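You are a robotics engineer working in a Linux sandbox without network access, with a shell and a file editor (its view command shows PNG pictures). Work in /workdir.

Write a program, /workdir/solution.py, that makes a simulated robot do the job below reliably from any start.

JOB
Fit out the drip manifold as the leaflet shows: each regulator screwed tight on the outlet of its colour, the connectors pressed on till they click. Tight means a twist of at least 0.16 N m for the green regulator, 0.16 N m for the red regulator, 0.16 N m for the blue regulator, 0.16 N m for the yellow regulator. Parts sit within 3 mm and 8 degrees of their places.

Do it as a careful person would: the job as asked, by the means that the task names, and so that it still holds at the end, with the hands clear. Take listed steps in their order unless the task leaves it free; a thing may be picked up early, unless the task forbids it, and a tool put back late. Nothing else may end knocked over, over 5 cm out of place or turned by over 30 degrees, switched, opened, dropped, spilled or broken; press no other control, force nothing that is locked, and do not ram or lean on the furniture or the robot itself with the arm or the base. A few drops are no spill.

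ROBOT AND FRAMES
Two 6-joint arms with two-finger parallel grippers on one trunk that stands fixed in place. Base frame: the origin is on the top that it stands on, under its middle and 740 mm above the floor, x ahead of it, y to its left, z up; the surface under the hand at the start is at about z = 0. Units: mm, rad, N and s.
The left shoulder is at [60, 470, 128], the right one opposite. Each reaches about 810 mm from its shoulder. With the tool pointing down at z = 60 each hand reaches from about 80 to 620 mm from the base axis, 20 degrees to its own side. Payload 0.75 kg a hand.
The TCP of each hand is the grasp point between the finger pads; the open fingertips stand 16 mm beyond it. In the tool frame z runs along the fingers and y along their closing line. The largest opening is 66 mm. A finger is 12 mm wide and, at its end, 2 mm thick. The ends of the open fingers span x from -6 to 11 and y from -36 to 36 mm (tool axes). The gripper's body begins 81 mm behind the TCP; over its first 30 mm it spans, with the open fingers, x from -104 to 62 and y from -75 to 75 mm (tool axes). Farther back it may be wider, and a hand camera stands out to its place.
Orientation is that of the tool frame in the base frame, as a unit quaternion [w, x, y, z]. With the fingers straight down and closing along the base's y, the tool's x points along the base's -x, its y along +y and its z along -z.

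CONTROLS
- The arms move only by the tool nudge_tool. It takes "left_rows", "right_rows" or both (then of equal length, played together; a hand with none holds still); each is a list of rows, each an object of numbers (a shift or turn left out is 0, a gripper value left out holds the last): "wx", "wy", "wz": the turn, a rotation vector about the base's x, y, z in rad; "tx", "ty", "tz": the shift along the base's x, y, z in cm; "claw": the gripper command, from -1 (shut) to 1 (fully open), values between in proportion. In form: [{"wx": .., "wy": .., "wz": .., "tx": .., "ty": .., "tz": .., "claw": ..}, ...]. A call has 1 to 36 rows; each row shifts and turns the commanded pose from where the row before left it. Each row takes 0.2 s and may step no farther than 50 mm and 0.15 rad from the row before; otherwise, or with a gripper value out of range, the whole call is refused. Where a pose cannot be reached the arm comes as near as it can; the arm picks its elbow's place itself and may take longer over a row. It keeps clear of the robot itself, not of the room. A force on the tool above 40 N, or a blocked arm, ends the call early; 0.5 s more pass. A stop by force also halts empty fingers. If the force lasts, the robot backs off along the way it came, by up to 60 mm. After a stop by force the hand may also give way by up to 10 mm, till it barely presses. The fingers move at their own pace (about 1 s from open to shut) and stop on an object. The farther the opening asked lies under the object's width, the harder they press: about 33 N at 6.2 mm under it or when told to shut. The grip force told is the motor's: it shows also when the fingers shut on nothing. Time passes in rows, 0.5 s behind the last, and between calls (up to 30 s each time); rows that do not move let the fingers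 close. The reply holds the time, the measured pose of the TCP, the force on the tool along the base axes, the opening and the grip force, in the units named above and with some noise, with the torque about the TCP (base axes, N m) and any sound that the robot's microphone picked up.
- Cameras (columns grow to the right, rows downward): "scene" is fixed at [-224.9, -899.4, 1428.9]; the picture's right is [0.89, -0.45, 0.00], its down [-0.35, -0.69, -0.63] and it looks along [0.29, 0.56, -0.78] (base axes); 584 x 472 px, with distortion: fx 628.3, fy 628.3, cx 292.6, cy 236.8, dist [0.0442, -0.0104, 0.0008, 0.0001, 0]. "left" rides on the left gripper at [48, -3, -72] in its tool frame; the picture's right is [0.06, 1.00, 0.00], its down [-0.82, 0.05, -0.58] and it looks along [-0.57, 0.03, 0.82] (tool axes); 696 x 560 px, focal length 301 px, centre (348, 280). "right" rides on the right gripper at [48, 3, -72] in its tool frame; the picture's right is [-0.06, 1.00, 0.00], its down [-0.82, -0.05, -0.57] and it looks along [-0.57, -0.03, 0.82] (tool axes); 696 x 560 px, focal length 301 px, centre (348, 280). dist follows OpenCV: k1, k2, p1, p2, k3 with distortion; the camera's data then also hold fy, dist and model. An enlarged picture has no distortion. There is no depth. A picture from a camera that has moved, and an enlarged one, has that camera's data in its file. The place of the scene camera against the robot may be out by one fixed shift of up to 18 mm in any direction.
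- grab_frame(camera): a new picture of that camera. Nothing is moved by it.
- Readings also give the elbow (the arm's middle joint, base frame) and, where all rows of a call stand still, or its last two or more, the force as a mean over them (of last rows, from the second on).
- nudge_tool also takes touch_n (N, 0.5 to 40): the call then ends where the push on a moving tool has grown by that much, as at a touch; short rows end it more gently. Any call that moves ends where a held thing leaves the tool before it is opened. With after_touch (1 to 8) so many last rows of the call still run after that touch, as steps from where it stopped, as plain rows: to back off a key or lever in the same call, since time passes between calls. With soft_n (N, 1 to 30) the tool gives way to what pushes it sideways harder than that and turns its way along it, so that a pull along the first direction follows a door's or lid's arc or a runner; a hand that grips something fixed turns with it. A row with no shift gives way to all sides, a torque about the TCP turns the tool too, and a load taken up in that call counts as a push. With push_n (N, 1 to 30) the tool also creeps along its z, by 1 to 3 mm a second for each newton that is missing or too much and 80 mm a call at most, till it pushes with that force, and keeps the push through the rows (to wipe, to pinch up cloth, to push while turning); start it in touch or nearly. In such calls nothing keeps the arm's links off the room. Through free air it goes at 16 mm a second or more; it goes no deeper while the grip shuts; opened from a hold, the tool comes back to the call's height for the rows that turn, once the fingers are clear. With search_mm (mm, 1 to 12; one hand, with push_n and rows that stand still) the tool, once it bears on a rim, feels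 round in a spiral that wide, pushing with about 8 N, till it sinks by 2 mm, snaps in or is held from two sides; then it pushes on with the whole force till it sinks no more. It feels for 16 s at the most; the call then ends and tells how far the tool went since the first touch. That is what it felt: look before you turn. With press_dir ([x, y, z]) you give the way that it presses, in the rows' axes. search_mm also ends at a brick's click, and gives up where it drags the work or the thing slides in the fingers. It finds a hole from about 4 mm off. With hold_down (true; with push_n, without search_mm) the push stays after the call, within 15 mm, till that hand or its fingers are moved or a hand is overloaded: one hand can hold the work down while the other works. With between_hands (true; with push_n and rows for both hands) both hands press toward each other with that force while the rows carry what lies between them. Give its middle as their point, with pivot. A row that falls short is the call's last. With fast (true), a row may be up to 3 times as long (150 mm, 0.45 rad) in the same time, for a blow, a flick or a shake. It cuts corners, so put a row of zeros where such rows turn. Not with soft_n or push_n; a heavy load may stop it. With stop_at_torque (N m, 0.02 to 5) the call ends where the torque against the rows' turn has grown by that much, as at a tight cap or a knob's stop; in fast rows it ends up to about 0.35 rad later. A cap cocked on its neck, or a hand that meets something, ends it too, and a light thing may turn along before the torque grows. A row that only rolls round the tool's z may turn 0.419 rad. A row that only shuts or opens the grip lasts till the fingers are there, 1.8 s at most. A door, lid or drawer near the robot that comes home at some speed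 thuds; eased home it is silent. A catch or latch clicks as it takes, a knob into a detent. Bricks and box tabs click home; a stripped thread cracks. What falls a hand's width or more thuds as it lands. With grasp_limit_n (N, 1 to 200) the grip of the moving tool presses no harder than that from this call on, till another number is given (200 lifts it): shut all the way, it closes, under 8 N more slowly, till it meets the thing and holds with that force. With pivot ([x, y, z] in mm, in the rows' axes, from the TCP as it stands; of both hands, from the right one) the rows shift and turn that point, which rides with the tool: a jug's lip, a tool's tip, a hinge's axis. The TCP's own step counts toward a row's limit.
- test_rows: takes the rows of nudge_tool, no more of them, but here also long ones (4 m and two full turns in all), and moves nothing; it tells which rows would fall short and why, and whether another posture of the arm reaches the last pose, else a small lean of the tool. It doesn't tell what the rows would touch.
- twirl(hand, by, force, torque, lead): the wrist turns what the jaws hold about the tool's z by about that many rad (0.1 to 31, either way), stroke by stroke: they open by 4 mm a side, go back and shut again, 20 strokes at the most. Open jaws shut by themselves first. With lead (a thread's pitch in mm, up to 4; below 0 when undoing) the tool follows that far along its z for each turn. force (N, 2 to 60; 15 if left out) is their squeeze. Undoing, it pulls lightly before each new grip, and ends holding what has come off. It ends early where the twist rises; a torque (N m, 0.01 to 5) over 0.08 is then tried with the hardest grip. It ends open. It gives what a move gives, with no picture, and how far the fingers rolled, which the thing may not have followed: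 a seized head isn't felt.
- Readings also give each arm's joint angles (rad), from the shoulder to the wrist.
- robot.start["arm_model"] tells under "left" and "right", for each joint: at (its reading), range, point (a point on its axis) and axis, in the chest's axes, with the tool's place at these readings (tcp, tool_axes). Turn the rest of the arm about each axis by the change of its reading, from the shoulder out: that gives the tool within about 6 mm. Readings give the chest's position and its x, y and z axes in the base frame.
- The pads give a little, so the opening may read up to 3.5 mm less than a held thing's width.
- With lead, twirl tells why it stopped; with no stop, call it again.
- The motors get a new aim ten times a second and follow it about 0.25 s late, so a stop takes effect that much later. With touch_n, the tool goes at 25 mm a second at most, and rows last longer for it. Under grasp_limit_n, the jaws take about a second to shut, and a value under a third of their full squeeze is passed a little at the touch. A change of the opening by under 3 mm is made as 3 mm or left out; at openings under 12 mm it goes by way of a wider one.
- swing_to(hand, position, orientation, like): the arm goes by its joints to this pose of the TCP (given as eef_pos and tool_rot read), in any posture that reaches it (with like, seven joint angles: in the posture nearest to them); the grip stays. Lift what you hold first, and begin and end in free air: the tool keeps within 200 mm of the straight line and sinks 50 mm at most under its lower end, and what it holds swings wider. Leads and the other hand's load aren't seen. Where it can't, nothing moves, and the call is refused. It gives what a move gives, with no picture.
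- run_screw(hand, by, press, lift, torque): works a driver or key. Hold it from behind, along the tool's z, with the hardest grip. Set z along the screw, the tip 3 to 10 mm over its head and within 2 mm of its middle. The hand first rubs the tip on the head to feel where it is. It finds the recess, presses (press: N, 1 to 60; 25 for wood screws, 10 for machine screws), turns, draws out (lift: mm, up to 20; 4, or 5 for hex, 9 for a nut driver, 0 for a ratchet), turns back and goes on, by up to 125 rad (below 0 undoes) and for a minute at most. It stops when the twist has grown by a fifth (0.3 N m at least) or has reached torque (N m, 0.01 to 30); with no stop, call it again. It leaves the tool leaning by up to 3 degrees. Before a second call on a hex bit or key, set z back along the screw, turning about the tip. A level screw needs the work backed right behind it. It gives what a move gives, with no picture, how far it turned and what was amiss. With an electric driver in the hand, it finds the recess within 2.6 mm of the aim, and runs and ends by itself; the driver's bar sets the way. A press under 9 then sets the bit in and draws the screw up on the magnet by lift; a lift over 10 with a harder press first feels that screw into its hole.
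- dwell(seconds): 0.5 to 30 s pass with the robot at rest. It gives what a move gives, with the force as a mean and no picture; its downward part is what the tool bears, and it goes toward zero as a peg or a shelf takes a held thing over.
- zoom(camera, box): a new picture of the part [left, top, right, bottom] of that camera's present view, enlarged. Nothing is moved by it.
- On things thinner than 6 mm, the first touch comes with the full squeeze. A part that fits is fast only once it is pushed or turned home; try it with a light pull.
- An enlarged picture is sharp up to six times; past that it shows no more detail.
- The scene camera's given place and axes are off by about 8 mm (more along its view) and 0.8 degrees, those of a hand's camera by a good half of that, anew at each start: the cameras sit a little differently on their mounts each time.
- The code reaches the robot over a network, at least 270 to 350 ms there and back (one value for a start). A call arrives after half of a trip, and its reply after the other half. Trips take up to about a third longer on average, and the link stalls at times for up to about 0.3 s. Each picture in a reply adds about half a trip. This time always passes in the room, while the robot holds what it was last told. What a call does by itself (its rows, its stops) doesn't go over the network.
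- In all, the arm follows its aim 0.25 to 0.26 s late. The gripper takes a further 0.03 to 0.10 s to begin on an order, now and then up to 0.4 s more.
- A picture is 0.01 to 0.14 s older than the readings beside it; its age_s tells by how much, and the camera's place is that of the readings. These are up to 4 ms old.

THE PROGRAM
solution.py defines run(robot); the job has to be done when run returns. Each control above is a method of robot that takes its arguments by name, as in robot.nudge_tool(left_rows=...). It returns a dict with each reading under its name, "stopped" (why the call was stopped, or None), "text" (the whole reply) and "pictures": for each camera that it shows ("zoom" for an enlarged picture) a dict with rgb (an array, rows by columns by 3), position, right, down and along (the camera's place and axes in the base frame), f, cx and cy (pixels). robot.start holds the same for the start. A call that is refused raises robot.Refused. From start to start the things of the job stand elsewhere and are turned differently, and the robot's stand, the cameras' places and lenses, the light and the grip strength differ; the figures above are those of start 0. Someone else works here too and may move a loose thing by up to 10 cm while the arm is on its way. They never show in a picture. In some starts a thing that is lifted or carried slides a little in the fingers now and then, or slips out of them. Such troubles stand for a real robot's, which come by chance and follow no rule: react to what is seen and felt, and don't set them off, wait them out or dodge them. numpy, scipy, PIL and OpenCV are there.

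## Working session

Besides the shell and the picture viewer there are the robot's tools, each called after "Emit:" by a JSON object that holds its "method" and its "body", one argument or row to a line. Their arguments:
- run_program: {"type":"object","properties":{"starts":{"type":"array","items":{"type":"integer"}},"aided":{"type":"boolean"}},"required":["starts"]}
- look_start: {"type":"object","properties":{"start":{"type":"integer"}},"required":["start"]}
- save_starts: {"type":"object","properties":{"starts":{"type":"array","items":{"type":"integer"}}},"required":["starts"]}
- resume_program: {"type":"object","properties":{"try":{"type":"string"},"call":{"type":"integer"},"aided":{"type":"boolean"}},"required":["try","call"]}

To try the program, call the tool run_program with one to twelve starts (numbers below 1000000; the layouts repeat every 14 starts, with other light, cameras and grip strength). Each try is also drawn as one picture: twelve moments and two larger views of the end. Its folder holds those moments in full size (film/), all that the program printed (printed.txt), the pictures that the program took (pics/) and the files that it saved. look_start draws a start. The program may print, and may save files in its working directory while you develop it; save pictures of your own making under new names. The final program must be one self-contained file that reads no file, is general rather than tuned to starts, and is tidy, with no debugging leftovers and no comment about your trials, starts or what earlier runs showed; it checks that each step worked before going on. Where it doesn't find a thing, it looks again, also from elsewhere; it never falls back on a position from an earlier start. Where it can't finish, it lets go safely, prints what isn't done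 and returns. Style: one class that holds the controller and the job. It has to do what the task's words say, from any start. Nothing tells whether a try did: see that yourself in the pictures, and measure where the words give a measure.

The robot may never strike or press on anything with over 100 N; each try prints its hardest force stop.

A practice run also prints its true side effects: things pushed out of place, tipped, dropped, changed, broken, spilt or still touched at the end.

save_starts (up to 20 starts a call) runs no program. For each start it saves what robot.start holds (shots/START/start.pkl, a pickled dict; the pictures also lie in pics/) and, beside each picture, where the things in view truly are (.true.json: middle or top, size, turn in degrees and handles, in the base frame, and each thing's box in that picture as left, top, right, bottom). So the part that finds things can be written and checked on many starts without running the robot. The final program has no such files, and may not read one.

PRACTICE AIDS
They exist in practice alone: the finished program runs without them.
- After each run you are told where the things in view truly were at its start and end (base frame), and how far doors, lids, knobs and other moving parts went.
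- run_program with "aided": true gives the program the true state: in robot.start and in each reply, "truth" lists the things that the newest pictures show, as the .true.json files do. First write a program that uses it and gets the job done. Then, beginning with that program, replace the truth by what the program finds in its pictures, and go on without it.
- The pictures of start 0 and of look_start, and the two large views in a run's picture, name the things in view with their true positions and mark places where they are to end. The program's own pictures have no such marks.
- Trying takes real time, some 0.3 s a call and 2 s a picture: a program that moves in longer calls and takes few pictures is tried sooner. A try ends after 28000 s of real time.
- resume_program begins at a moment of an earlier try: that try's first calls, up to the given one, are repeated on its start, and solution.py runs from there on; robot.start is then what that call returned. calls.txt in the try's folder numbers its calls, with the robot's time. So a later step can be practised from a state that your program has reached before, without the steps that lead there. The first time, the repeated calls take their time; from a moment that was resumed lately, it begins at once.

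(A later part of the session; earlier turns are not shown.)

```bash
cd /workdir; cat src/z_dev.py; cat src/full.py; cat src/exp.py; cat dev/build.sh; cat dev/sub.py; cat dev/lg.sh; cat dev/off.py; cat dev/mm.py
```

```text
# ======== development harness ========
import os, pickle, time, sys
np.set_printoptions(precision=2, suppress=True, linewidth=170)
cv2.setNumThreads(1)


LOG = open('log.txt', 'a')


class Tap:
    def __init__(self, robot):
        self._r = robot; self.start = robot.start; self.Refused = robot.Refused; self.n = 0
        self._f = open('tape.pkl', 'wb'); self._dump('start', {}, robot.start)

    def _dump(self, name, kw, reply):
        slim = dict(reply) if isinstance(reply, dict) else reply
        if isinstance(slim, dict) and 'pictures' in slim:
            slim['pictures'] = {k: {**v, 'rgb': cv2.imencode('.png', v['rgb'], [cv2.IMWRITE_PNG_COMPRESSION, 1])[1]} for k, v in slim['pictures'].items()}
        pickle.dump((name, kw, slim), self._f); self._f.flush()

    def __getattr__(self, name):
        def call(**kw):
            self.n += 1
            try:
                reply = getattr(self._r, name)(**kw)
            except self.Refused as e:
                self._dump(name, kw, str(e)); print('REFUSED', self.n, name, e); raise
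            self._dump(name, kw, reply)
            return reply
        return call


class Dev(ManifoldFitter):
    OVERLAY = True
    def __init__(self, robot):
        pickle.dump(robot.start, open('start.pk', 'wb')); super().__init__(Tap(robot))

    def log(self, *a):
        print('[%d %.0f]' % (self.robot.n, self.now['t']), *a, file=LOG, flush=True)

    def fit(self, view, things):
        t = time.process_time(); contours = super().fit(view, things); t = time.process_time() - t
        if len(things) == 1 and things[0] is not self.manifold:
            self.log('   try', things[0].kind, things[0].colour, '%.2f' % things[0].match, self.pose(things[0]).origin)
        else:
            self.log('  fit', view.hand, ' '.join('%s%.2f' % (c.thing.kind[:3] if c.thing else 'fin', c.match) for c in contours), 'cpu %.2f' % t)
        if self.OVERLAY:
            cam = self.camera(view); im = view.__dict__.setdefault('drawn', view.rgb.copy())
            for c in contours:
                for u in self.edge_term(cam, c).pixels[::2]:
                    cv2.circle(im, tuple(np.round(u * 16).astype(int)), 12, (0, 255, 255) if c.match > GOOD_MATCH else (255, 0, 255), -1, cv2.LINE_AA, 4)
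            os.makedirs('ov', exist_ok=True); cv2.imwrite('ov/%04d.jpg' % self.robot.n, im[..., ::-1])
        return contours

    def save(self, name):
        pickle.dump((self.robot.n, {k: v for k, v in vars(self).items() if k != 'robot'}), open(name + '.ck', 'wb'))
        self.log('checkpoint', name)

    @classmethod
    def resume(cls, robot, path):
        self = cls.__new__(cls); n, d, start = (*pickle.load(open(path, 'rb')), None)[:3]; vars(self).update(d)
        if 'left_eef_pos' in robot.start: self.now = robot.start
        self.robot = Tap(robot); self.robot.n = n; open('first.txt', 'w').write(str(n))
        self.robot.start = pickle.load(open(os.path.dirname(path) + '/start.pk', 'rb')); pickle.dump(self.robot.start, open('start.pk', 'wb'))
        for p in self.parts: p.shape = SHAPES[p.kind]
        for p in self.parts + [self.manifold]: vars(p).setdefault('shown', 0.0)
        for p in self.robot.start['pictures'].values():
            if p['rgb'].ndim < 3: p['rgb'] = cv2.imdecode(p['rgb'], 1)
        return self

    def glide(self, hand, poses, pace=30.0, opening=None):
        a = poses[-1][0] - self.tool(hand).origin
        try:
            super().glide(hand, poses, pace, opening)
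        finally:
            tool = self.tool(hand)
            self.log('    glide', hand[0], a, '->', poses[-1][0] - tool.origin, rotvec(poses[-1][1] @ tool.axes.T) * 57.3, 'F', self.now[hand + '_contact_force'], self.now['stopped'] or '')

    def call(self, control, **kw):
        stop = super().call(control, **kw)
        extra = {k: v for k, v in self.now.items() if v and not k.startswith(('left', 'right', 'chest', 'text', 'pictures', 'fingers', 'strokes')) and k != 't'}
        if extra: self.log('  NOTE', control, extra)
        return stop

    def set_opening(self, hand, opening, **kw):
        super().set_opening(hand, opening, **kw)
        self.log('    grip', hand[0], opening, '->', self.gap(hand), self.now[hand + '_finger_force'])

    def check_hold(self, hand, doubt):
        p = self.arms[hand].held
        try:
            super().check_hold(hand, doubt)
        finally:
            self.log('  hold', self.state[p.slot][:3], (self.tool(hand).axes.T @ self.pose(p).axes)[:2, 2] * 57.3, 'gap', self.gap(hand), '%.2f' % p.match)

    def pick(self, hand, part):
        self.log('PICK', hand, part.kind, part.colour, self.pose(part).origin)
        super().pick(hand, part)
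        self.log('  picked', self.state[part.slot][:3], (self.tool(hand).axes.T @ self.pose(part).axes)[:2, 2] * 57.3)

    def mount(self, hand, index):
        self.log('MOUNT', hand, index, self.outlet(index))
        super().mount(hand, index)

    def set_down(self, hand, place):
        self.log('SET DOWN', hand, place)
        super().set_down(hand, place)

    def report(self):
        for h in HANDS: print(h, self.state[self.arms[h].slot] * np.r_[[57.3] * 8, [1] * 6, [57.3] * 3, 1, 1, 1, [57.3] * 3])
        M = self.pose(self.manifold); print('manifold', M.origin, rotvec(M.axes), self.outlet_colours)
        for p in self.parts: print(p.kind, p.colour, p.known, (self.pose(p).origin - M.origin) @ M.axes + [280, 0, 9], '%.1f' % np.degrees(np.arccos(min(1, self.pose(p).axes[2, 2]))))

    def nearest(self, kind, place, colour=None):
        return min((p for p in self.parts if p.kind == kind and p.known and p.outlet is None and colour in (None, p.colour)), key=lambda p: length(self.pose(p).origin - place))


def run(robot):
    f = Dev(robot)
    try:
        f.work()
    finally:
        print('fitted', sum(p.outlet is not None for p in f.parts))


def run(robot):
    f = Dev.resume(robot, '/workdir/runs/009_start0/tight.ck')
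    for p in f.parts:
        if length(f.pose(p).origin[:2] - f.outlet(1)[:2]) < 5:
            p.outlet = 1
    reg = [p for p in f.parts if p.outlet == 1 and p.kind == 'regulator'][0]
    hand = 'left'
    f.set_opening(hand, 0, grasp_limit_n=200)
    for k in range(2):
        before = f.reading(hand)[2][-1]
        stop = f.call("nudge_tool", **{hand + "_rows": [row(np.zeros(3), f.reading(hand)[1][:, 2] * 0.03)] * 12}, stop_at_torque=0.15)
        f.log('proof', stop, before - f.reading(hand)[2][-1], f.now[hand + '_ft_torque'], f.now[hand + '_finger_force'])
        if stop: break
    f.withdraw(hand, reg); f.log(f.offset(reg, 1)); f.roll(hand, 1.0)
    f.fit_outlet('connector', 1)
    f.fit_outlet('strainer', 2)
    f.fit_outlet('collar', 2)
#!/bin/bash
cd /workdir/src; cat a_head.py b_geom.py c_est.py d_move.py e_job.py z_dev.py ${1:-exp.py} > /workdir/solution.py; python3 -m py_compile /workdir/solution.py && wc -l /workdir/solution.py
def sub(name, old, new):
    path='/workdir/src/'+name; s=open(path).read(); assert s.count(old)==1,(path,old,s.count(old)); open(path,'w').write(s.replace(old,new))
def swap(name, start, end, new):
    path='/workdir/src/'+name; s=open(path).read(); assert s.count(start)==1,(start,s.count(start)); i=s.index(start); j=s.index(end,i+1) if end else len(s); open(path,'w').write(s[:i]+new+s[j:])
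#!/bin/bash
# usage: lg.sh run from to
awk -v a=$2 -v b=$3 '{n=substr($1,2)+0; if ($1 ~ /^\[/ && n>=a && n<=b) print}' /workdir/runs/$1/log.txt | grep -v -E "checkpoint|NOTE [a-z_]* \{'stops so far': '[^']*'\}$" | sed -e 's/  */ /g; s/\[ /[/g; s/ \]/]/g; s/ cpu [0-9.]*//' | cut -c1-${4:-170}
"""Offline access: load the controller's code and replay pictures from a tape."""
import pickle, os, sys
sys.path.insert(0, '/workdir/dev')
os.makedirs('/tmp/off', exist_ok=True); os.chdir('/tmp/off')
exec(''.join(open('/workdir/src/' + f).read() for f in ('a_head.py', 'b_geom.py', 'c_est.py', 'd_move.py', 'e_job.py', 'z_dev.py')))
from mont import mont
def tape(d, upto=10**9):
    d = d if d.startswith('/') else '/workdir/runs/' + d
    n = int(open(d + '/first.txt').read()) if os.path.exists(d + '/first.txt') else 0
    f = open(d + '/tape.pkl', 'rb'); out = {}
    while n <= upto:
        try: out[n] = pickle.load(f)
        except EOFError: break
        n += 1
    return out
def decoded(r):
    r = dict(r); r['pictures'] = {k: {**v, 'rgb': cv2.imdecode(v['rgb'], 1) if v['rgb'].ndim < 3 else v['rgb']} for k, v in r.get('pictures', {}).items()}
    return r
class Fake:
    def __init__(self, start): self.start = start; self.n = 0; self.reply = None
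    def grab_frame(self, **k): return self.reply
    zoom = grab_frame
class Off(Dev):
    OVERLAY = False
    def __init__(self, start): ManifoldFitter.__init__(self, Fake(start))
    def log(self, *a):
        if getattr(self, 'verbose', 0): print(*a)
    def view(self, T, n):
        name, kw, r = T[n]
        self.now = next(T[k][2] for k in range(n, -1, -1) if k in T and isinstance(T[k][2], dict) and 'left_eef_pos' in T[k][2])
        self.robot.reply = decoded(r); self.robot.n = n
        return self.picture(kw['camera'], None if name == 'grab_frame' else np.array([280., 0, 60]))
    def draw(self, view, contours, im=None):
        cam = self.camera(view); im = view.rgb.copy() if im is None else im
        for c in contours:
            for u in self.edge_term(cam, c).pixels:
                cv2.circle(im, tuple(np.round(u * 16).astype(int)), 10, (0, 255, 255) if getattr(c, 'match', 1) > GOOD_MATCH else (255, 0, 255), -1, cv2.LINE_AA, 4)
        return im
def load(run, name):
    import glob
    path = glob.glob('/workdir/runs/%s/%s.ck' % (run, name))[0]
    f = Off.__new__(Off); n, d = pickle.load(open(path, 'rb'))[:2]; vars(f).update(d)
    f.robot = Fake(pickle.load(open(os.path.dirname(path) + '/start.pk', 'rb'))); f.robot.n = n
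    for p in f.parts: p.shape = SHAPES[p.kind]
    return f
def pics(T, hand=None):
    return [n for n, (name, kw, r) in T.items() if name in ('grab_frame', 'zoom') and hand in (None, kw['camera'])]
def before(run, n):
    import glob
    names = [os.path.basename(g)[:-3] for g in glob.glob('/workdir/runs/%s/*.ck' % run)]
    name = max((x for x in names if int(x.split('_')[-1]) <= n), key=lambda x: int(x.split('_')[-1]))
    f = load(run, name)
    if run.startswith('011'):
        for p in f.parts:
            if p.outlet is not None:
                i, p.outlet = p.outlet, None; P = f.pose(p); p.outlet = i; f.put(p, P.origin, P.axes, [.6, .6, .7, .015, .015, .001])
    return f
import sys,cv2,glob,os,pickle
sys.path.insert(0,'/workdir/dev')
from mont import mont
# usage: mm.py rundir cols width n1 n2 ...   (n -> overlay, pN -> plain picture from the tape; nearest at or before n)
d=sys.argv[1]; cols=int(sys.argv[2]); w=int(sys.argv[3]); ims=[]; names=[]
if os.path.exists('/workdir/pics/a.png'): os.remove('/workdir/pics/a.png')
ov=sorted(int(os.path.basename(g)[:-4]) for g in glob.glob(d+'/ov/*.jpg'))
plain={}
if any(a[0]=='p' for a in sys.argv[4:]):
    first=int(open(d+'/first.txt').read()) if os.path.exists(d+'/first.txt') else 0
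    f=open(d+'/tape.pkl','rb'); n=first
    while True:
        try: name,kw,r=pickle.load(f)
        except EOFError: break
        if isinstance(r,dict) and r.get('pictures'): plain[n]=list(r['pictures'].values())[0]['rgb']
        n+=1
for a in sys.argv[4:]:
    if a[0]=='p': n=max(k for k in plain if k<=int(a[1:])); ims.append(cv2.imdecode(plain[n],1)); names.append('p%d'%n)
    else: n=max(k for k in ov if k<=int(a)); ims.append(cv2.imread(d+'/ov/%04d.jpg'%n)[...,::-1]); names.append(str(n))
mont(ims,cols,'/workdir/pics/a.png',w,names)
```

View /workdir/start0/pics/000_scene.png

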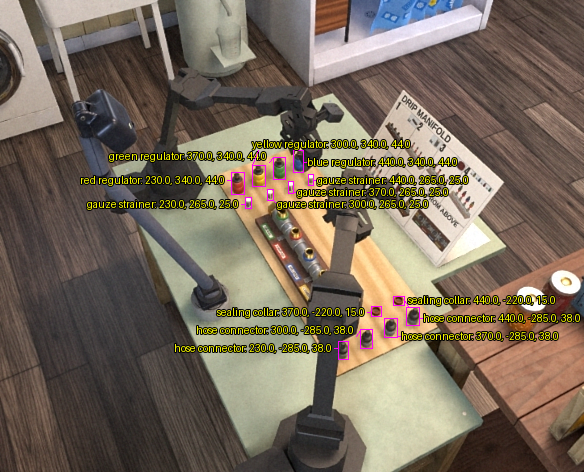

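```bash
cd /workdir; ls runs; cat dev/t11.py; cat dev/t12.py; dev/lg.sh 011_start1 395 470 200 | head -120
```

```text
002_start0
003_start0
004_start0
004_start2
004_start4
004_start7
005_start5
005_start8
006_start8
007_start0
008_start0
009_start0
010_start0
011_start1
011_start10
011_start3
011_start5
011_start6
011_start9
exec(open('/workdir/dev/off.py').read())
for run in sys.argv[1:]:
    T=tape(run); last=None; print('==',run)
    for n,(name,kw,r) in T.items():
        if not isinstance(r,dict) or 'left_eef_pos' not in r: continue
        if name=='twirl':
            h=kw['hand']; a=np.array(last[h+'_eef_pos']); b=np.array(r[h+'_eef_pos'])
            print(n,h[0],'dt %.0f'%(r['t']-last['t']),'moved',b-a,'q6 %.2f>%.2f'%(last[h+'_joint angles'][-1],r[h+'_joint angles'][-1]),'gap %.0f>%.0f'%(last[h+'_finger_gap'],r[h+'_finger_gap']),'rolled',r['fingers rolled'],'strokes',r.get('strokes'),'F',r[h+'_contact_force'][2],(r['stopped'] or '')[:30])
            txt=r['text']
        last=r
print(txt)
exec(open('/workdir/dev/off.py').read())
for run in sys.argv[1:]:
    T=tape(run); last=None; print('==',run)
    cmd={}
    for h in HANDS: cmd[h]=[np.array(T[0][2][h+'_eef_pos']),Rotation.from_quat(np.roll(T[0][2][h+'_tool_rot'],-1)).as_matrix()]
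    tw=0
    for n,(name,kw,r) in T.items():
        if not isinstance(r,dict) or 'left_eef_pos' not in r: continue
        if name=='twirl': tw=1
        if name=='nudge_tool':
            h='left' if 'left_rows' in kw else 'right'; rows=kw[h+'_rows']
            sh=sum(np.array([x.get(k,0) for k in ('tx','ty','tz')]) for x in rows)*10; sp=sum(np.array([x.get(k,0) for k in ('wx','wy','wz')]) for x in rows)
            for x in rows: cmd[h][1]=turn([x.get(k,0) for k in ('wx','wy','wz')])@cmd[h][1]
            cmd[h][0]=cmd[h][0]+sh
            a=np.array(last[h+'_eef_pos']); b=np.array(r[h+'_eef_pos']); R=lambda q:Rotation.from_quat(np.roll(q[h+'_tool_rot'],-1)).as_matrix()
            if length(sh)==0 and length(sp)>0.5:
                print(n,h[0],'roll %.2f'%length(sp),'moved',b-a,'tilt',(R(r)[:2,2]-R(last)[:2,2])*57.3,'dq',(np.array(r[h+'_joint angles'])-last[h+'_joint angles'])*1000)
            if not tw and n%25==0 and run==sys.argv[1]: print('   ',n,h[0],'cmd-meas',cmd[h][0]-b,rotvec(cmd[h][1]@R(r).T)*57.3)
        last=r
[395 563] glide r [-1.06 -3.3 -5.95] -> [1.22 0.44 7.39] [0.42 -0.26 0.01] F [-0.6, 1.2, -0.1] 
[396 565] glide r [1.22 0.44 -12.] -> [1.13 1.1 1.28] [0.07 -0.27 0.03] F [0.9, 4.2, 0.4] 
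[397 566] glide r [1.13 1.1 -12.] -> [0.38 -1.1 -7.95] [-0.5 -0.05 0.07] F [0.1, -0.2, 2.5] 
[398 568] glide r [0.38 -1.1 -12.] -> [-0.59 0.71 -0.19] [-0.14 0.15 -0.19] F [0.5, 1.1, 1.8] 
[399 569] glide r [-0.59 0.71 -6.41] -> [-0.59 0.25 0.8] [0.2 0.13 -0.25] F [0.3, -1.1, 1.6] 
[400 571] glide r [-0.59 0.25 -3.08] -> [-0.55 -0.43 -0.08] [-0.28 0.24 0.16] F [0.2, 1.9, 1.8] 
[401 572] glide r [-0.55 -0.43 -5.] -> [0.08 -0.19 -0.15] [0.06 -0.01 0.13] F [-0.4, -0.6, 1.9] 
[402 573] glide r [0.08 -0.19 -1.34] -> [0.02 -0.49 -0.55] [0.06 -0.01 0.12] F [0.2, -0.8, 1.2] 
[403 574] grip r 0 -> 35.8 22.4
[403 574] picked [-1.17 -0. 39.67] [0.23 0.07]
[403 574] MOUNT right 2 [276.23 -22.36 69.]
[404 577] glide r [0. 0. 134.94] -> [0.63 -1.45 2.32] [0.36 -0.05 -0.31] F [-1.4, -7.7, -3.2] 
[405 579] glide r [160.36 -83.82 1.05] -> [-2.84 1.33 8.58] [1.23 -0.87 0.5] F [4.3, 7.7, 0.8] 
[406 579] fit right str0.52 col0.86 col0.87 col0.38 reg0.84 man1.00 man0.89 man0.92
[406 579] hold [-1.52 -0.03 39.88] [0. 0.07] gap 35.8 0.84
[407 582] glide r [-3.6 1.04 -9.35] -> [1.56 -1.27 0.41] [0.06 -0.15 -0.1] F [4.5, 6.9, 1.2] 
[408 582] fit right col0.89 col0.93 reg0.84 man0.98 man0.90 man0.95
[408 582] hold [-1.49 -0.01 39.88] [-0.01 0.04] gap 35.8 0.84
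[409 583] glide r [1.67 -1.28 -4.04] -> [1.67 -0.77 -0.16] [-0.22 0.01 -0.18] F [3.0, 6.9, 0.6] 
[410 585] glide r [1.67 -0.77 -2.49] -> [0.49 0.35 0.21] [-0.08 0. -0.34] F [4.0, 6.6, 1.2] 
[411 586] glide r [0.49 0.35 -5.] -> [-0.95 0.04 -3.89] [-0.2 0.36 -0.14] F [3.0, 5.7, 0.0] 
[412 587] glide r [-0.95 0.04 -4.99] -> [-0.43 0.34 -3.16] [-0.22 0.24 0.18] F [1.4, 3.1, 0.5] 
[413 588] glide r [-0.43 0.34 -4.99] -> [-0.32 0.16 -2.08] [-0.34 0.24 0.25] F [1.2, 2.8, 0.3] 
[414 590] glide r [-0.32 0.16 -4.99] -> [0.96 -0.33 -2.49] [-0.45 -0.23 0.1] F [0.7, 1.7, 1.4] 
[415 591] glide r [0.96 -0.33 -5.] -> [0.37 -0.21 -1.95] [-0.11 -0.11 0.08] F [0.4, -0.5, 1.2] 
[416 592] glide r [0.37 -0.21 -5.] -> [0.36 0.3 -0.22] [0.01 -0.12 0.02] F [0.0, 0.5, 1.4] 
[417 593] glide r [0.36 0.3 -5.] -> [-1.18 0.67 -0.53] [0.13 0.22 -0.06] F [0.1, 1.2, 1.3] 
[418 595] glide r [-1.18 0.67 -4.35] -> [-0.46 0.03 -1.88] [0.01 0.21 -0.09] F [-1.2, -1.2, 9.4] 
[418 595] lowered 1.3856239176523815 [-0.61 0.04 -16.39]
[420 664] fit right str0.79 col0.95 reg0.83 man1.00 man0.89 fin1.00
[420 664] twirl None 5.288 [0.56 5.28 0.01] [0.07 -0.06 -6.82] [-0.09 -0.24] 65.8 2.517
[422 706] fit right reg0.82 man1.00 man0.77 man0.94 fin1.00
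[422 706] twirl None 7.994 [0.58 2.55 0.01] [-1.12 0.38 -10.15] [-0.02 -0.22] 50.8 1.075
[424 750] fit right str0.93 col0.79 reg0.81 man1.00 man0.87 man0.94 fin0.97
[424 750] twirl None 7.994 [1.16 0.24 0.02] [-0.54 -1.75 -6.27] [0.37 -0.43] 50.8 -0.374
[425 751] glide r [-0.27 -2.07 0.] -> [0.98 -0.63 3.33] [0.51 -0.05 0.19] F [2.8, 5.0, 0.1] 
[426 766] NOTE twirl {'stopped': 'the twist at the wrist rose to the torque asked for'}
[427 766] fit right str0.60 col0.86 reg0.83 man1.00 man0.84 man0.92 fin0.99
[427 766] twirl the twist at the wrist rose to the torque asked for 0.489 [1.16 0.09 0.02] [-0.44 -0.24 -2.97] [0.15 -0.35] 50.5 -0.7
[428 768] grip r 0 -> 32.2 32.7
[429 769] NOTE nudge_tool {'stopped': 'stopped in row 3 (right hand): the torque grew by the amount asked; the commanded pose is now the measured one', 'stopped in row 3 (right hand)': 'the torque gre
[429 769] proof -0.009000000000000008 [-0.23, -0.06, -0.1] 33.3
[430 771] grip r 58 -> 58.2 0.1
[431 772] glide r [0. 0. 64.33] -> [-0.42 -0.85 -1.17] [-0.24 0.06 0.09] F [-2.8, -5.4, -2.0] 
[432 772] fit right str0.59 col0.84 reg0.84 man1.00 man0.95 man0.97 man1.00 fin1.00
[433 777] fast True
[433 777] RESULT regulator 2 aside 1.0 above 0.2 tilt 0.9 match 0.84
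[433 777] PICK left regulator red [226.1 337.34 9.02]
[434 779] glide r [-48.44 -355.58 29.23] -> [-0.86 -3.72 -6.22] [-0.41 0.04 0.07] F [3.3, 0.4, 0.9] 
[435 781] glide l [-2.94 -40.64 -107.91] -> [-0.11 -0.19 -3.87] [0.26 0.35 0.12] F [0.1, 0.3, 0.3] 
[436 781] fit left reg0.90 reg0.86 reg0.84 man1.00 fin1.00
[437 783] glide l [-0.04 -0.09 -24.64] -> [-0.58 0.25 0.58] [-0.05 0.02 -0.23] F [0.2, -1.2, 2.5] 
[438 783] fit left reg0.86 reg0.79 fin1.00
[439 785] glide l [-0.9 0.32 -3.91] -> [-0.26 0.06 1.21] [-0.12 -0.05 0.03] F [0.5, -0.2, 1.8] 
[440 786] glide l [-0.26 0.06 -12.] -> [0.22 0.39 -0.41] [-0.01 0.07 0.05] F [-0.1, -0.5, 2.0] 
[441 788] glide l [0.22 0.39 -12.] -> [0.04 0.31 -0.] [0.11 0.06 0.3] F [0.1, -0.7, 2.9] 
[442 789] glide l [0.04 0.31 -12.] -> [0.67 -0.22 0.32] [-0.09 -0.19 -0.02] F [0.5, -0.4, 2.3] 
[443 790] glide l [0.67 -0.22 -2.76] -> [0.05 0.46 -0.26] [-0.1 -0.07 -0.02] F [-0.3, -0.7, 1.2] 
[444 792] glide l [0.05 0.46 -3.5] -> [-0.11 -0.41 -0.44] [0.12 0.27 -0.01] F [0.4, -0.6, 2.4] 
[445 793] glide l [-0.11 -0.41 -5.] -> [0.06 -0.79 0.1] [0.13 0.27 -0.11] F [-0.9, -0.1, 2.0] 
[446 794] glide l [0.06 -0.79 -2.09] -> [0.75 -1.15 1.66] [-0.42 -0.32 -0.11] F [-1.0, 0.4, 1.8] 
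[447 796] grip l 0 -> 34.5 22.0
[447 796] picked [-0.65 0. 39.73] [0.32 0.19]
[447 796] MOUNT left 1 [276.19 57.26 69.]
[448 798] glide l [0. 0. 145.73] -> [0.48 0.02 5.71] [-0.61 -1.11 -0.03] F [-0.2, 0.0, -3.3] 
[449 801] glide l [50.6 -281.35 -4.29] -> [-0.68 -1.32 0.15] [-0.12 0.21 0.61] F [-2.9, 4.9, -2.6] 
[450 802] glide l [-0.68 -1.32 -10.61] -> [-1.65 1.58 -3.28] [0.44 0.68 -0.17] F [0.7, -0.6, 1.1] 
[451 802] fit left str0.50 str0.73 col0.82 col0.75 reg0.84 reg0.57 man0.98 man0.92 man0.82
[451 802] hold [-0.8 0.2 39.77] [0.12 1.02] gap 34.2 0.84
[452 804] glide l [-1.68 0.62 -22.08] -> [-0.8 0.57 -1.8] [0.35 0.05 -0.11] F [0.4, -0.5, 1.4] 
[453 804] fit left col0.79 col0.77 reg0.85 reg0.56 man0.99 man0.88 man0.90
[453 804] hold [-0.72 0.2 39.76] [0.08 1.04] gap 34.2 0.85
[454 806] glide l [-0.82 0.48 -5.05] -> [0.67 0.71 0.47] [-0.24 -0.09 -0.1] F [0.6, -0.8, 1.0] 
[455 808] glide l [0.67 0.71 -2.84] -> [0.96 0.38 2.26] [-0.24 0.02 0.14] F [0.9, -1.1, 1.5] 
[456 809] glide l [0.96 0.38 -0.8] -> [0.65 0.7 0.19] [-0.24 0.14 0.14] F [1.2, -2.3, 1.4] 
[457 810] glide l [0.65 0.7 -4.99] -> [0.95 0.34 -0.17] [-0. -0.31 0.02] F [0.7, -1.8, 0.8] 
[458 811] glide l [0.95 0.34 -5.] -> [-0.25 -0.84 -0.12] [-0.01 0.14 -0.07] F [1.7, -1.4, 0.9] 
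[459 812] glide l [-0.25 -0.84 -5.] -> [-0.79 -0.8 -0.32] [0.22 0.27 -0.18] F [0.3, -1.3, 1.2] 
[460 813] glide l [-0.79 -0.8 -5.] -> [-0.47 -0.62 -1.81] [0.44 0.27 -0.17] F [0.8, -0.7, 1.6] 
[461 815] glide l [-0.47 -0.62 -4.94] -> [0.04 -0.49 -2.91] [-0. 0.03 -0.18] F [-2.5, 6.6, 6.6] 
[461 815] lowered 2.4129513097544333 [0.02 -0.49 -17.41]
[463 873] fit left reg0.86 reg0.69 man0.96 man0.94 man0.93 fin0.97
[463 873] twirl None 7.994 [0.6 4.44 0.01] [1.92 -1.67 -10.44] [-0.63 2.33] 65.5 -2.339
[464 875] glide l [1.46 0.04 0.04] -> [0.83 0.98 5.13] [-0.79 -0.25 0.24] F [3.6, -6.6, -0.1] 
[466 947] fit left reg0.81 reg0.62 man0.97 man0.88 man0.92 fin1.00
[466 947] twirl None 6.632 [0.94 2.65 0.01] [-0.32 -1.77 -6.06] [0.31 0.77] 66.0 -2.656
[467 949] glide l [-0.1 -1.21 0.] -> [0.24 1.3 1.07] [0.03 0.17 0.] F [2.3, -2.0, 1.2] 
[468 950] glide l [0.24 1.3 0.] -> [-0.51 0.28 0.82] [0.14 -0.21 0.14] F [1.5, -3.4, -0.1] 
[469 1004] NOTE twirl {'stopped': 'the twist at the wrist rose to the torque asked for'}
[470 1004] fit left reg0.70 man1.00 man0.83 man0.97 fin0.99
[470 1004] twirl the twist at the wrist rose to the torque asked for 7.313 [1.03 0.66 0.03] [1.16 -0.03 -0.28] [-1.02 0.17] 49.5 -1.63
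```

```bash
cd /workdir; python3 dev/t11.py 011_start1 011_start3 011_start5 011_start6 011_start9 011_start10 2>&1 | cut -c1-200 | tail -90
```

```text
423 r dt 43 moved [-0.7  1.  -6.1] q6 1.07>-0.37 gap 51>51 rolled 7.994 strokes 5 F -1.3 
426 r dt 15 moved [ 1.5 -0.3 -0.2] q6 -0.37>-0.70 gap 51>50 rolled 0.489 strokes 2 F -0.6 the twist at the wrist rose to
462 l dt 58 moved [-0.1 -0.2  9.7] q6 1.14>-2.34 gap 33>66 rolled 7.994 strokes 4 F 0.4 
465 l dt 72 moved [ 1.   2.  -1.3] q6 -2.35>-2.66 gap 66>66 rolled 6.632 strokes 4 F 0.5 
469 l dt 54 moved [-0.4  0.9 -5.6] q6 -2.67>-1.63 gap 66>50 rolled 7.313 strokes 6 F -0.5 the twist at the wrist rose to
535 r dt 41 moved [ 0.8  0.7 -2.6] q6 1.07>-0.38 gap 33>51 rolled 7.994 strokes 5 F 0.9 
538 r dt 31 moved [-0.3 -0.4 -7.3] q6 -0.38>1.31 gap 51>55 rolled 7.994 strokes 4 F -1.8 
540 r dt 39 moved [ 2.5  1.1 -3.7] q6 1.31>0.39 gap 55>55 rolled 6.266 strokes 4 F -0.8 the twist at the wrist rose to
577 l dt 43 moved [ 0.2 -3.3 -1.5] q6 1.04>-0.71 gap 33>66 rolled 7.994 strokes 4 F -0.8 
581 l dt 37 moved [ 1.1 -0.3 -2.3] q6 -0.72>-2.42 gap 66>66 rolled 7.994 strokes 4 F -0.8 
583 l dt 38 moved [ 0.7  1.3 -1.4] q6 -2.42>-1.37 gap 66>54 rolled 5.498 strokes 4 F 0.1 the twist at the wrist rose to
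== 011_start3
655 r dt 68 moved [ 3.9 -0.4  8.5] q6 1.09>3.06 gap 33>66 rolled 1.623 strokes 5 F 1.5 
660 r dt 74 moved [ 1.9 -1.9 -8.1] q6 3.06>2.67 gap 66>66 rolled 2.845 strokes 4 F -0.7 
664 r dt 68 moved [-0.2 -0.8  2.3] q6 2.68>2.62 gap 66>54 rolled 7.383 strokes 7 F 1.2 
669 r dt 47 moved [ 1.3 -1.3 -7.6] q6 2.62>1.17 gap 54>66 rolled 7.994 strokes 4 F -0.1 
673 r dt 32 moved [ 0.3 -0.7 -2.6] q6 1.18>-0.65 gap 66>66 rolled 2.269 strokes 3 F 1.2 the twist at the wrist rose to
773 r dt 66 moved [2.9 0.7 5.4] q6 1.00>-0.47 gap 33>66 rolled 7.994 strokes 5 F 0.8 
778 r dt 38 moved [ 0.4  0.2 -4.3] q6 -0.47>1.23 gap 66>66 rolled 7.994 strokes 4 F -1.2 
782 r dt 49 moved [1.1 1.1 0.3] q6 1.23>0.15 gap 66>66 rolled 6.021 strokes 4 F 0.7 the twist at the wrist rose to
821 l dt 36 moved [-3.   0.3 -2.9] q6 0.95>-0.73 gap 36>66 rolled 7.994 strokes 4 F -0.5 
824 l dt 32 moved [ 1.9  0.8 -3. ] q6 -0.74>-2.45 gap 66>55 rolled 7.994 strokes 4 F -0.8 
829 l dt 26 moved [ 2.7  2.2 -2.1] q6 -2.44>-1.53 gap 55>55 rolled 2.356 strokes 3 F 0.3 the twist at the wrist rose to
== 011_start5
531 l dt 57 moved [ 2.  -0.2  7.9] q6 1.09>-1.38 gap 33>66 rolled 7.994 strokes 4 F 0.2 
533 l dt 69 moved [0.4 0.5 3.2] q6 -1.38>-1.20 gap 66>66 rolled 7.994 strokes 4 F 0.7 
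535 l dt 47 moved [-1.7 -0.8 -3.7] q6 -1.20>0.26 gap 66>66 rolled 7.994 strokes 4 F -0.3 
537 l dt 30 moved [-0.4 -0.8 -2.8] q6 0.26>-1.02 gap 66>50 rolled 5.131 strokes 4 F 0.0 the twist at the wrist rose to
611 l dt 52 moved [-0.3 -0.2 -3.2] q6 1.00>-1.67 gap 33>51 rolled 7.994 strokes 7 F 0.6 
613 l dt 46 moved [-1.  -0.5 -3.1] q6 -1.67>-0.20 gap 51>66 rolled 7.994 strokes 4 F 0.7 
615 l dt 33 moved [ 0.2  0.3 -2. ] q6 -0.20>-1.90 gap 66>55 rolled 7.994 strokes 4 F 1.3 
617 l dt 38 moved [-0.4  0.8  0.6] q6 -1.90>0.09 gap 55>55 rolled 5.114 strokes 4 F 0.0 the twist at the wrist rose to
== 011_start6
441 r dt 71 moved [ 3.9 -4.2 -1.3] q6 1.09>3.05 gap 33>66 rolled 3.264 strokes 5 F -0.2 
446 r dt 69 moved [-0.9 -2.4 -3.5] q6 3.05>2.61 gap 66>66 rolled 1.763 strokes 4 F 0.6 
450 r dt 65 moved [ 1.7 -3.3 -1.7] q6 2.62>3.04 gap 66>66 rolled 2.321 strokes 4 F 0.3 
454 r dt 70 moved [ -0.4  -0.4 -20.5] q6 3.05>2.65 gap 66>66 rolled 4.887 strokes 5 F 0.3 
456 r dt 74 moved [ 3.3 -2.1 -6.4] q6 2.65>2.66 gap 66>66 rolled 6.283 strokes 5 F 0.5 
460 r dt 39 moved [-9.8  6.3 -5.4] q6 2.68>1.73 gap 66>54 rolled 3.246 strokes 4 F 0.0 the twist at the wrist rose to
497 l dt 55 moved [ 1.5 -0.9  1.5] q6 1.07>-2.01 gap 33>50 rolled 7.994 strokes 7 F -0.2 
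499 l dt 58 moved [-0.3  2.3 -3.2] q6 -2.01>-0.72 gap 50>66 rolled 7.994 strokes 4 F -0.6 
504 l dt 53 moved [ 1.1 -1.  -6.6] q6 -0.73>0.26 gap 66>66 rolled 5.847 strokes 5 F 0.6 the twist at the wrist rose to
594 l dt 43 moved [-0.4 -0.3 -8.8] q6 0.97>-1.61 gap 33>66 rolled 7.994 strokes 3 F 0.5 
598 l dt 57 moved [-0.8 -2.4  2.3] q6 -1.62>-0.31 gap 66>66 rolled 7.994 strokes 4 F 0.1 
603 l dt 32 moved [ 0.   1.1 -4. ] q6 -0.29>-1.99 gap 66>55 rolled 7.994 strokes 4 F 0.4 
606 l dt 37 moved [ 0.5  0.2 -1.8] q6 -1.99>-0.25 gap 55>55 rolled 5.114 strokes 4 F 0.5 the twist at the wrist rose to
== 011_start9
405 l dt 38 moved [ 2.3 -0.9  1.9] q6 1.14>-1.84 gap 33>51 rolled 7.994 strokes 5 F 0.9 
407 l dt 70 moved [  0.5  -0.5 -14.3] q6 -1.84>-2.66 gap 51>66 rolled 5.637 strokes 4 F -1.5 
409 l dt 68 moved [-0.5 -2.7 10. ] q6 -2.66>-2.65 gap 66>66 rolled 1.745 strokes 3 F 0.7 
413 l dt 74 moved [  0.    1.9 -23.5] q6 -2.67>-1.74 gap 66>55 rolled 6.51 strokes 8 F 1.2 the twist at the wrist rose to
499 l dt 42 moved [-0.1 -4.6  2.4] q6 1.07>-0.82 gap 36>66 rolled 7.994 strokes 4 F 1.7 
502 l dt 58 moved [-5.3  2.4 -1. ] q6 -0.83>-2.56 gap 66>66 rolled 7.994 strokes 4 F -0.3 
507 l dt 76 moved [ 0.7 -2.7 16.7] q6 -2.58>0.03 gap 66>66 rolled 6.405 strokes 5 F 0.1 the twist at the wrist rose to
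== 011_start10
391 l dt 70 moved [ 2.7  2.2 -8. ] q6 1.11>-2.95 gap 33>66 rolled 5.096 strokes 5 F -0.8 
396 l dt 67 moved [ 1.8  3.8 -7.5] q6 -2.95>-2.57 gap 66>66 rolled 2.793 strokes 3 F -0.3 
400 l dt 62 moved [ -4.5   3.5 -24.8] q6 -2.56>-2.53 gap 66>66 rolled 4.52 strokes 3 F -0.9 
404 l dt 66 moved [-0.1  0.3  3.5] q6 -2.53>-2.73 gap 66>66 rolled 7.243 strokes 4 F -1.0 
407 l dt 32 moved [-0.9  2.2  1.8] q6 -2.73>-1.44 gap 66>66 rolled 2.147 strokes 3 F 0.7 the twist at the wrist rose to
472 r dt 61 moved [ 0.5 -0.1 -0.2] q6 1.14>1.76 gap 33>50 rolled 7.994 strokes 8 F 0.6 
474 r dt 40 moved [-0.2  0.1 -3. ] q6 1.76>0.32 gap 50>51 rolled 7.994 strokes 4 F -0.2 
476 r dt 55 moved [ 1.6  0.8 -7.8] q6 0.32>-2.54 gap 51>50 rolled 6.178 strokes 6 F -0.3 the twist at the wrist rose to
515 l dt 51 moved [ 0.2 -1.8  7.3] q6 1.03>-0.66 gap 33>66 rolled 7.994 strokes 4 F -0.2 
518 l dt 46 moved [-1.   2.6 -9.2] q6 -0.66>-0.78 gap 66>66 rolled 7.994 strokes 4 F -1.6 
521 l dt 53 moved [ 1.1 -2.  -8.5] q6 -0.79>0.21 gap 66>66 rolled 6.213 strokes 5 F -1.3 the twist at the wrist rose to
t: 1318.9
left_eef_pos: [285.9, 94.3, 108.6]
left_tool_rot: [0.011, 0.419, 0.907, 0.031]
left_contact_force: [-0.9, 0.7, -1.3]
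left_mean force: [-0.52, 0.97, -0.8]
left_ft_torque: [-0.11, -0.07, -0.02]
left_finger_gap: 65.9
left_finger_force: 0.1
left_joint angles: [1.059, 0.33, 0.0, 1.527, -0.066, 1.304, 0.209]
left_elbow: [134.8, 336.2, 392.2]
right_eef_pos: [230.3, -368.4, 224.3]
right_tool_rot: [-0.008, 0.041, 0.999, 0.029]
right_contact_force: [-0.3, -0.8, 0.4]
right_mean force: [-0.06, 0.11, -0.18]
right_ft_torque: [0.0, 0.02, 0.0]
right_finger_gap: 58.1
right_finger_force: 0.0
right_joint angles: [0.48, -0.546, 0.0, 2.089, 0.059, 1.583, 0.562]
right_elbow: [-32.9, -517.9, 415.0]
chest position: [-0.0, -0.0, 128.1]
chest axes: [[1.0, 0.0, 0.0], [0.0, 1.0, 0.0], [0.0, 0.0, 1.0]]
fingers rolled: 6.213
strokes: 5
stopped: the twist at the wrist rose to the torque asked for
```

```bash
cd /workdir; for r in 011_start1 011_start3 011_start5 011_start6 011_start9 011_start10; do echo == $r; grep -E "MISHAP|RESULT|PICK|Not done" runs/$r/log.txt | grep -v PICK | cut -c1-150 | grep -v -E "RESULT.*match 0.[5-9]" | head -30; done; ls runs/011_start1 | head -60
```

```text
== 011_start1
[187 256] MISHAP the fingers don't hold the collar
[305 429] MISHAP the fingers don't hold the collar
== 011_start3
[58 78] MISHAP the strainer doesn't sit on its outlet
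[64 88] MISHAP the strainer isn't where it was
[98 136] RESULT strainer 2 aside 1.8 above 12.1 tilt 0.7 match 0.29
[98 136] MISHAP the strainer doesn't sit on its outlet
[104 146] MISHAP the strainer isn't where it was
[139 194] RESULT strainer 2 aside 1.1 above 13.9 tilt 0.6 match 0.32
[139 194] MISHAP the strainer doesn't sit on its outlet
[147 208] MISHAP the strainer isn't where it was
[154 216] MISHAP the strainer isn't where it was
[159 222] MISHAP the strainer isn't where it was
[188 263] RESULT strainer 1 aside 2.4 above 9.6 tilt 2.8 match 0.48
[188 263] MISHAP the strainer doesn't sit on its outlet
[203 283] MISHAP the fingers don't hold the strainer
[212 296] MISHAP the strainer isn't where it was
[268 368] MISHAP the fingers don't hold the collar
[312 432] MISHAP the fingers don't hold the collar
[359 501] MISHAP stopped in row 2 (left hand): the force on the tool passed its limit at 42 N (the readings are from after the stop); the commanded po
[378 526] MISHAP stopped in row 2 (left hand): the force on the tool passed its limit at 44 N (the readings are from after the stop); the commanded po
[390 543] MISHAP the fingers don't get down to the collar
[403 561] MISHAP the fingers don't get down to the collar
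[422 586] MISHAP stopped in row 2 (left hand): the force on the tool passed its limit at 46 N (the readings are from after the stop); the commanded po
[435 604] MISHAP the fingers don't get down to the collar
[487 674] MISHAP the fingers don't get down to the collar
[500 693] MISHAP the fingers don't get down to the collar
[513 710] MISHAP the fingers don't get down to the collar
[527 729] MISHAP the fingers don't get down to the collar
[545 753] MISHAP the fingers don't get down to the collar
[557 769] MISHAP the fingers don't get down to the collar
[576 793] MISHAP the fingers don't get down to the collar
[589 811] MISHAP the fingers don't get down to the collar
== 011_start5
[64 91] RESULT strainer 2 aside 2.1 above 0.9 tilt 2.1 match 0.47
[194 286] MISHAP the fingers don't hold the collar
[261 394] MISHAP the fingers don't hold the collar
[293 449] MISHAP the collar isn't where it was
[333 516] MISHAP the collar isn't where it was
[403 618] MISHAP stopped in row 2 (left hand): the force on the tool passed its limit at 40 N (the readings are from after the stop); the commanded po
[417 637] MISHAP stopped in row 2 (left hand): the force on the tool passed its limit at 43 N (the readings are from after the stop); the commanded po
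[430 656] MISHAP stopped in row 2 (left hand): the force on the tool passed its limit at 40 N (the readings are from after the stop); the commanded po
[444 675] MISHAP stopped in row 2 (left hand): the force on the tool passed its limit at 40 N (the readings are from after the stop); the commanded po
[458 694] MISHAP stopped in row 2 (left hand): the force on the tool passed its limit at 42 N (the readings are from after the stop); the commanded po
[470 710] MISHAP stopped in row 2 (left hand): the force on the tool passed its limit at 46 N (the readings are from after the stop); the commanded po
[485 729] MISHAP stopped in row 2 (left hand): the force on the tool passed its limit at 40 N (the readings are from after the stop); the commanded po
[498 747] MISHAP stopped in row 2 (left hand): the force on the tool passed its limit at 40 N (the readings are from after the stop); the commanded po
[565 1042] MISHAP the regulator isn't in the fingers as it was
[659 1340] RESULT connector 2 aside 0.0 above 0.0 tilt 0.0 match 0.23
[659 1340] MISHAP the connector doesn't sit on its outlet
[664 1346] MISHAP the connector isn't where it was
[695 1395] RESULT connector 2 aside 0.0 above -0.0 tilt 0.0 match 0.21
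[695 1395] MISHAP the connector doesn't sit on its outlet
[700 1402] MISHAP the connector isn't where it was
[732 1452] RESULT connector 2 aside 0.0 above -0.0 tilt 0.0 match 0.34
[732 1452] MISHAP the connector doesn't sit on its outlet
[739 1462] MISHAP the connector isn't where it was
[744 1468] MISHAP the connector isn't where it was
[775 1518] RESULT connector 2 aside 0.0 above 0.0 tilt 0.0 match 0.41
[775 1518] MISHAP the connector doesn't sit on its outlet
[797 1549] MISHAP the connector isn't in the fingers as it was
== 011_start6
[201 277] MISHAP the collar isn't in the fingers as it was
[242 336] MISHAP the fingers don't hold the collar
[366 517] MISHAP the fingers don't hold the collar
[548 1308] MISHAP the regulator isn't where it was
[664 1628] MISHAP stopped in row 4 (right hand): the force on the tool passed its limit at 42 N (the readings are from after the stop); the commanded 
[700 1680] MISHAP the connector isn't where it was
== 011_start9
[122 170] RESULT strainer 2 aside 0.9 above 3.8 tilt 0.2 match 0.38
[122 170] MISHAP the strainer doesn't sit on its outlet
[141 195] MISHAP the fingers don't hold the strainer
[160 225] MISHAP the strainer isn't in the fingers as it was
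[193 277] MISHAP the strainer isn't where it was
[251 355] MISHAP stopped in row 1 (right hand): the held thing left the tool; the commanded pose is now the measured one
[453 894] MISHAP the regulator isn't where it was
[545 1194] MISHAP the regulator isn't where it was
[601 1274] MISHAP the connector isn't where it was
[627 1315] MISHAP stopped in row 4 (right hand): the force on the tool passed its limit at 40 N (the readings are from after the stop); the commanded 
[639 1332] MISHAP stopped in row 4 (right hand): the force on the tool passed its limit at 40 N (the readings are from after the stop); the commanded 
[663 1370] MISHAP stopped in row 4 (right hand): the force on the tool passed its limit at 42 N (the readings are from after the stop); the commanded 
[674 1384] MISHAP stopped in row 2 (right hand): the force on the tool passed its limit at 40 N (the readings are from after the stop); the commanded 
[685 1398] MISHAP stopped in row 3 (right hand): the force on the tool passed its limit at 42 N (the readings are from after the stop); the commanded 
[695 1411] MISHAP stopped in row 2 (right hand): the force on the tool passed its limit at 42 N (the readings are from after the stop); the commanded 
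[717 1443] RESULT connector 2 aside 0.0 above -0.0 tilt 0.0 match 0.36
[717 1443] MISHAP the connector doesn't sit on its outlet
[722 1449] MISHAP the connector isn't where it was
[752 1496] RESULT connector 2 aside 0.0 above -0.0 tilt 0.0 match 0.42
[752 1496] MISHAP the connector doesn't sit on its outlet
[781 1537] MISHAP the connector doesn't sit on its outlet
[814 1582] RESULT connector 2 aside 0.0 above -0.0 tilt 0.0 match 0.31
[814 1582] MISHAP the connector doesn't sit on its outlet
[845 1626] RESULT connector 2 aside 0.0 above -0.0 tilt 0.0 match 0.26
[845 1626] MISHAP the connector doesn't sit on its outlet
[849 1630] MISHAP the connector isn't where it was
== 011_start10
[547 1356] MISHAP stopped in row 5 (left hand): the held thing left the tool; the commanded pose is now the measured one
[739 1640] RESULT connector 3 aside 0.0 above -0.0 tilt 0.0 match 0.35
[739 1640] MISHAP the connector doesn't sit on its outlet
[744 1647] MISHAP the connector isn't where it was
calls.txt
collar0_293.ck
collar0_310.ck
collar0_334.ck
collar1_213.ck
collar1_239.ck
collar2_174.ck
collar2_190.ck
collar3_266.ck
connector0_713.ck
connector0_741.ck
connector1_623.ck
connector1_652.ck
connector2_590.ck
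connector3_683.ck
film
film.png
log.txt
mishap_187.ck
mishap_305.ck
ov
pics
printed.txt
regulator0_548.ck
regulator1_433.ck
regulator2_362.ck
regulator2_388.ck
regulator3_476.ck
regulator3_502.ck
solution.py
start.pk
strainer0_143.ck
strainer1_59.ck
strainer2_31.ck
strainer3_111.ck
strainer3_87.ck
tape.pkl
```

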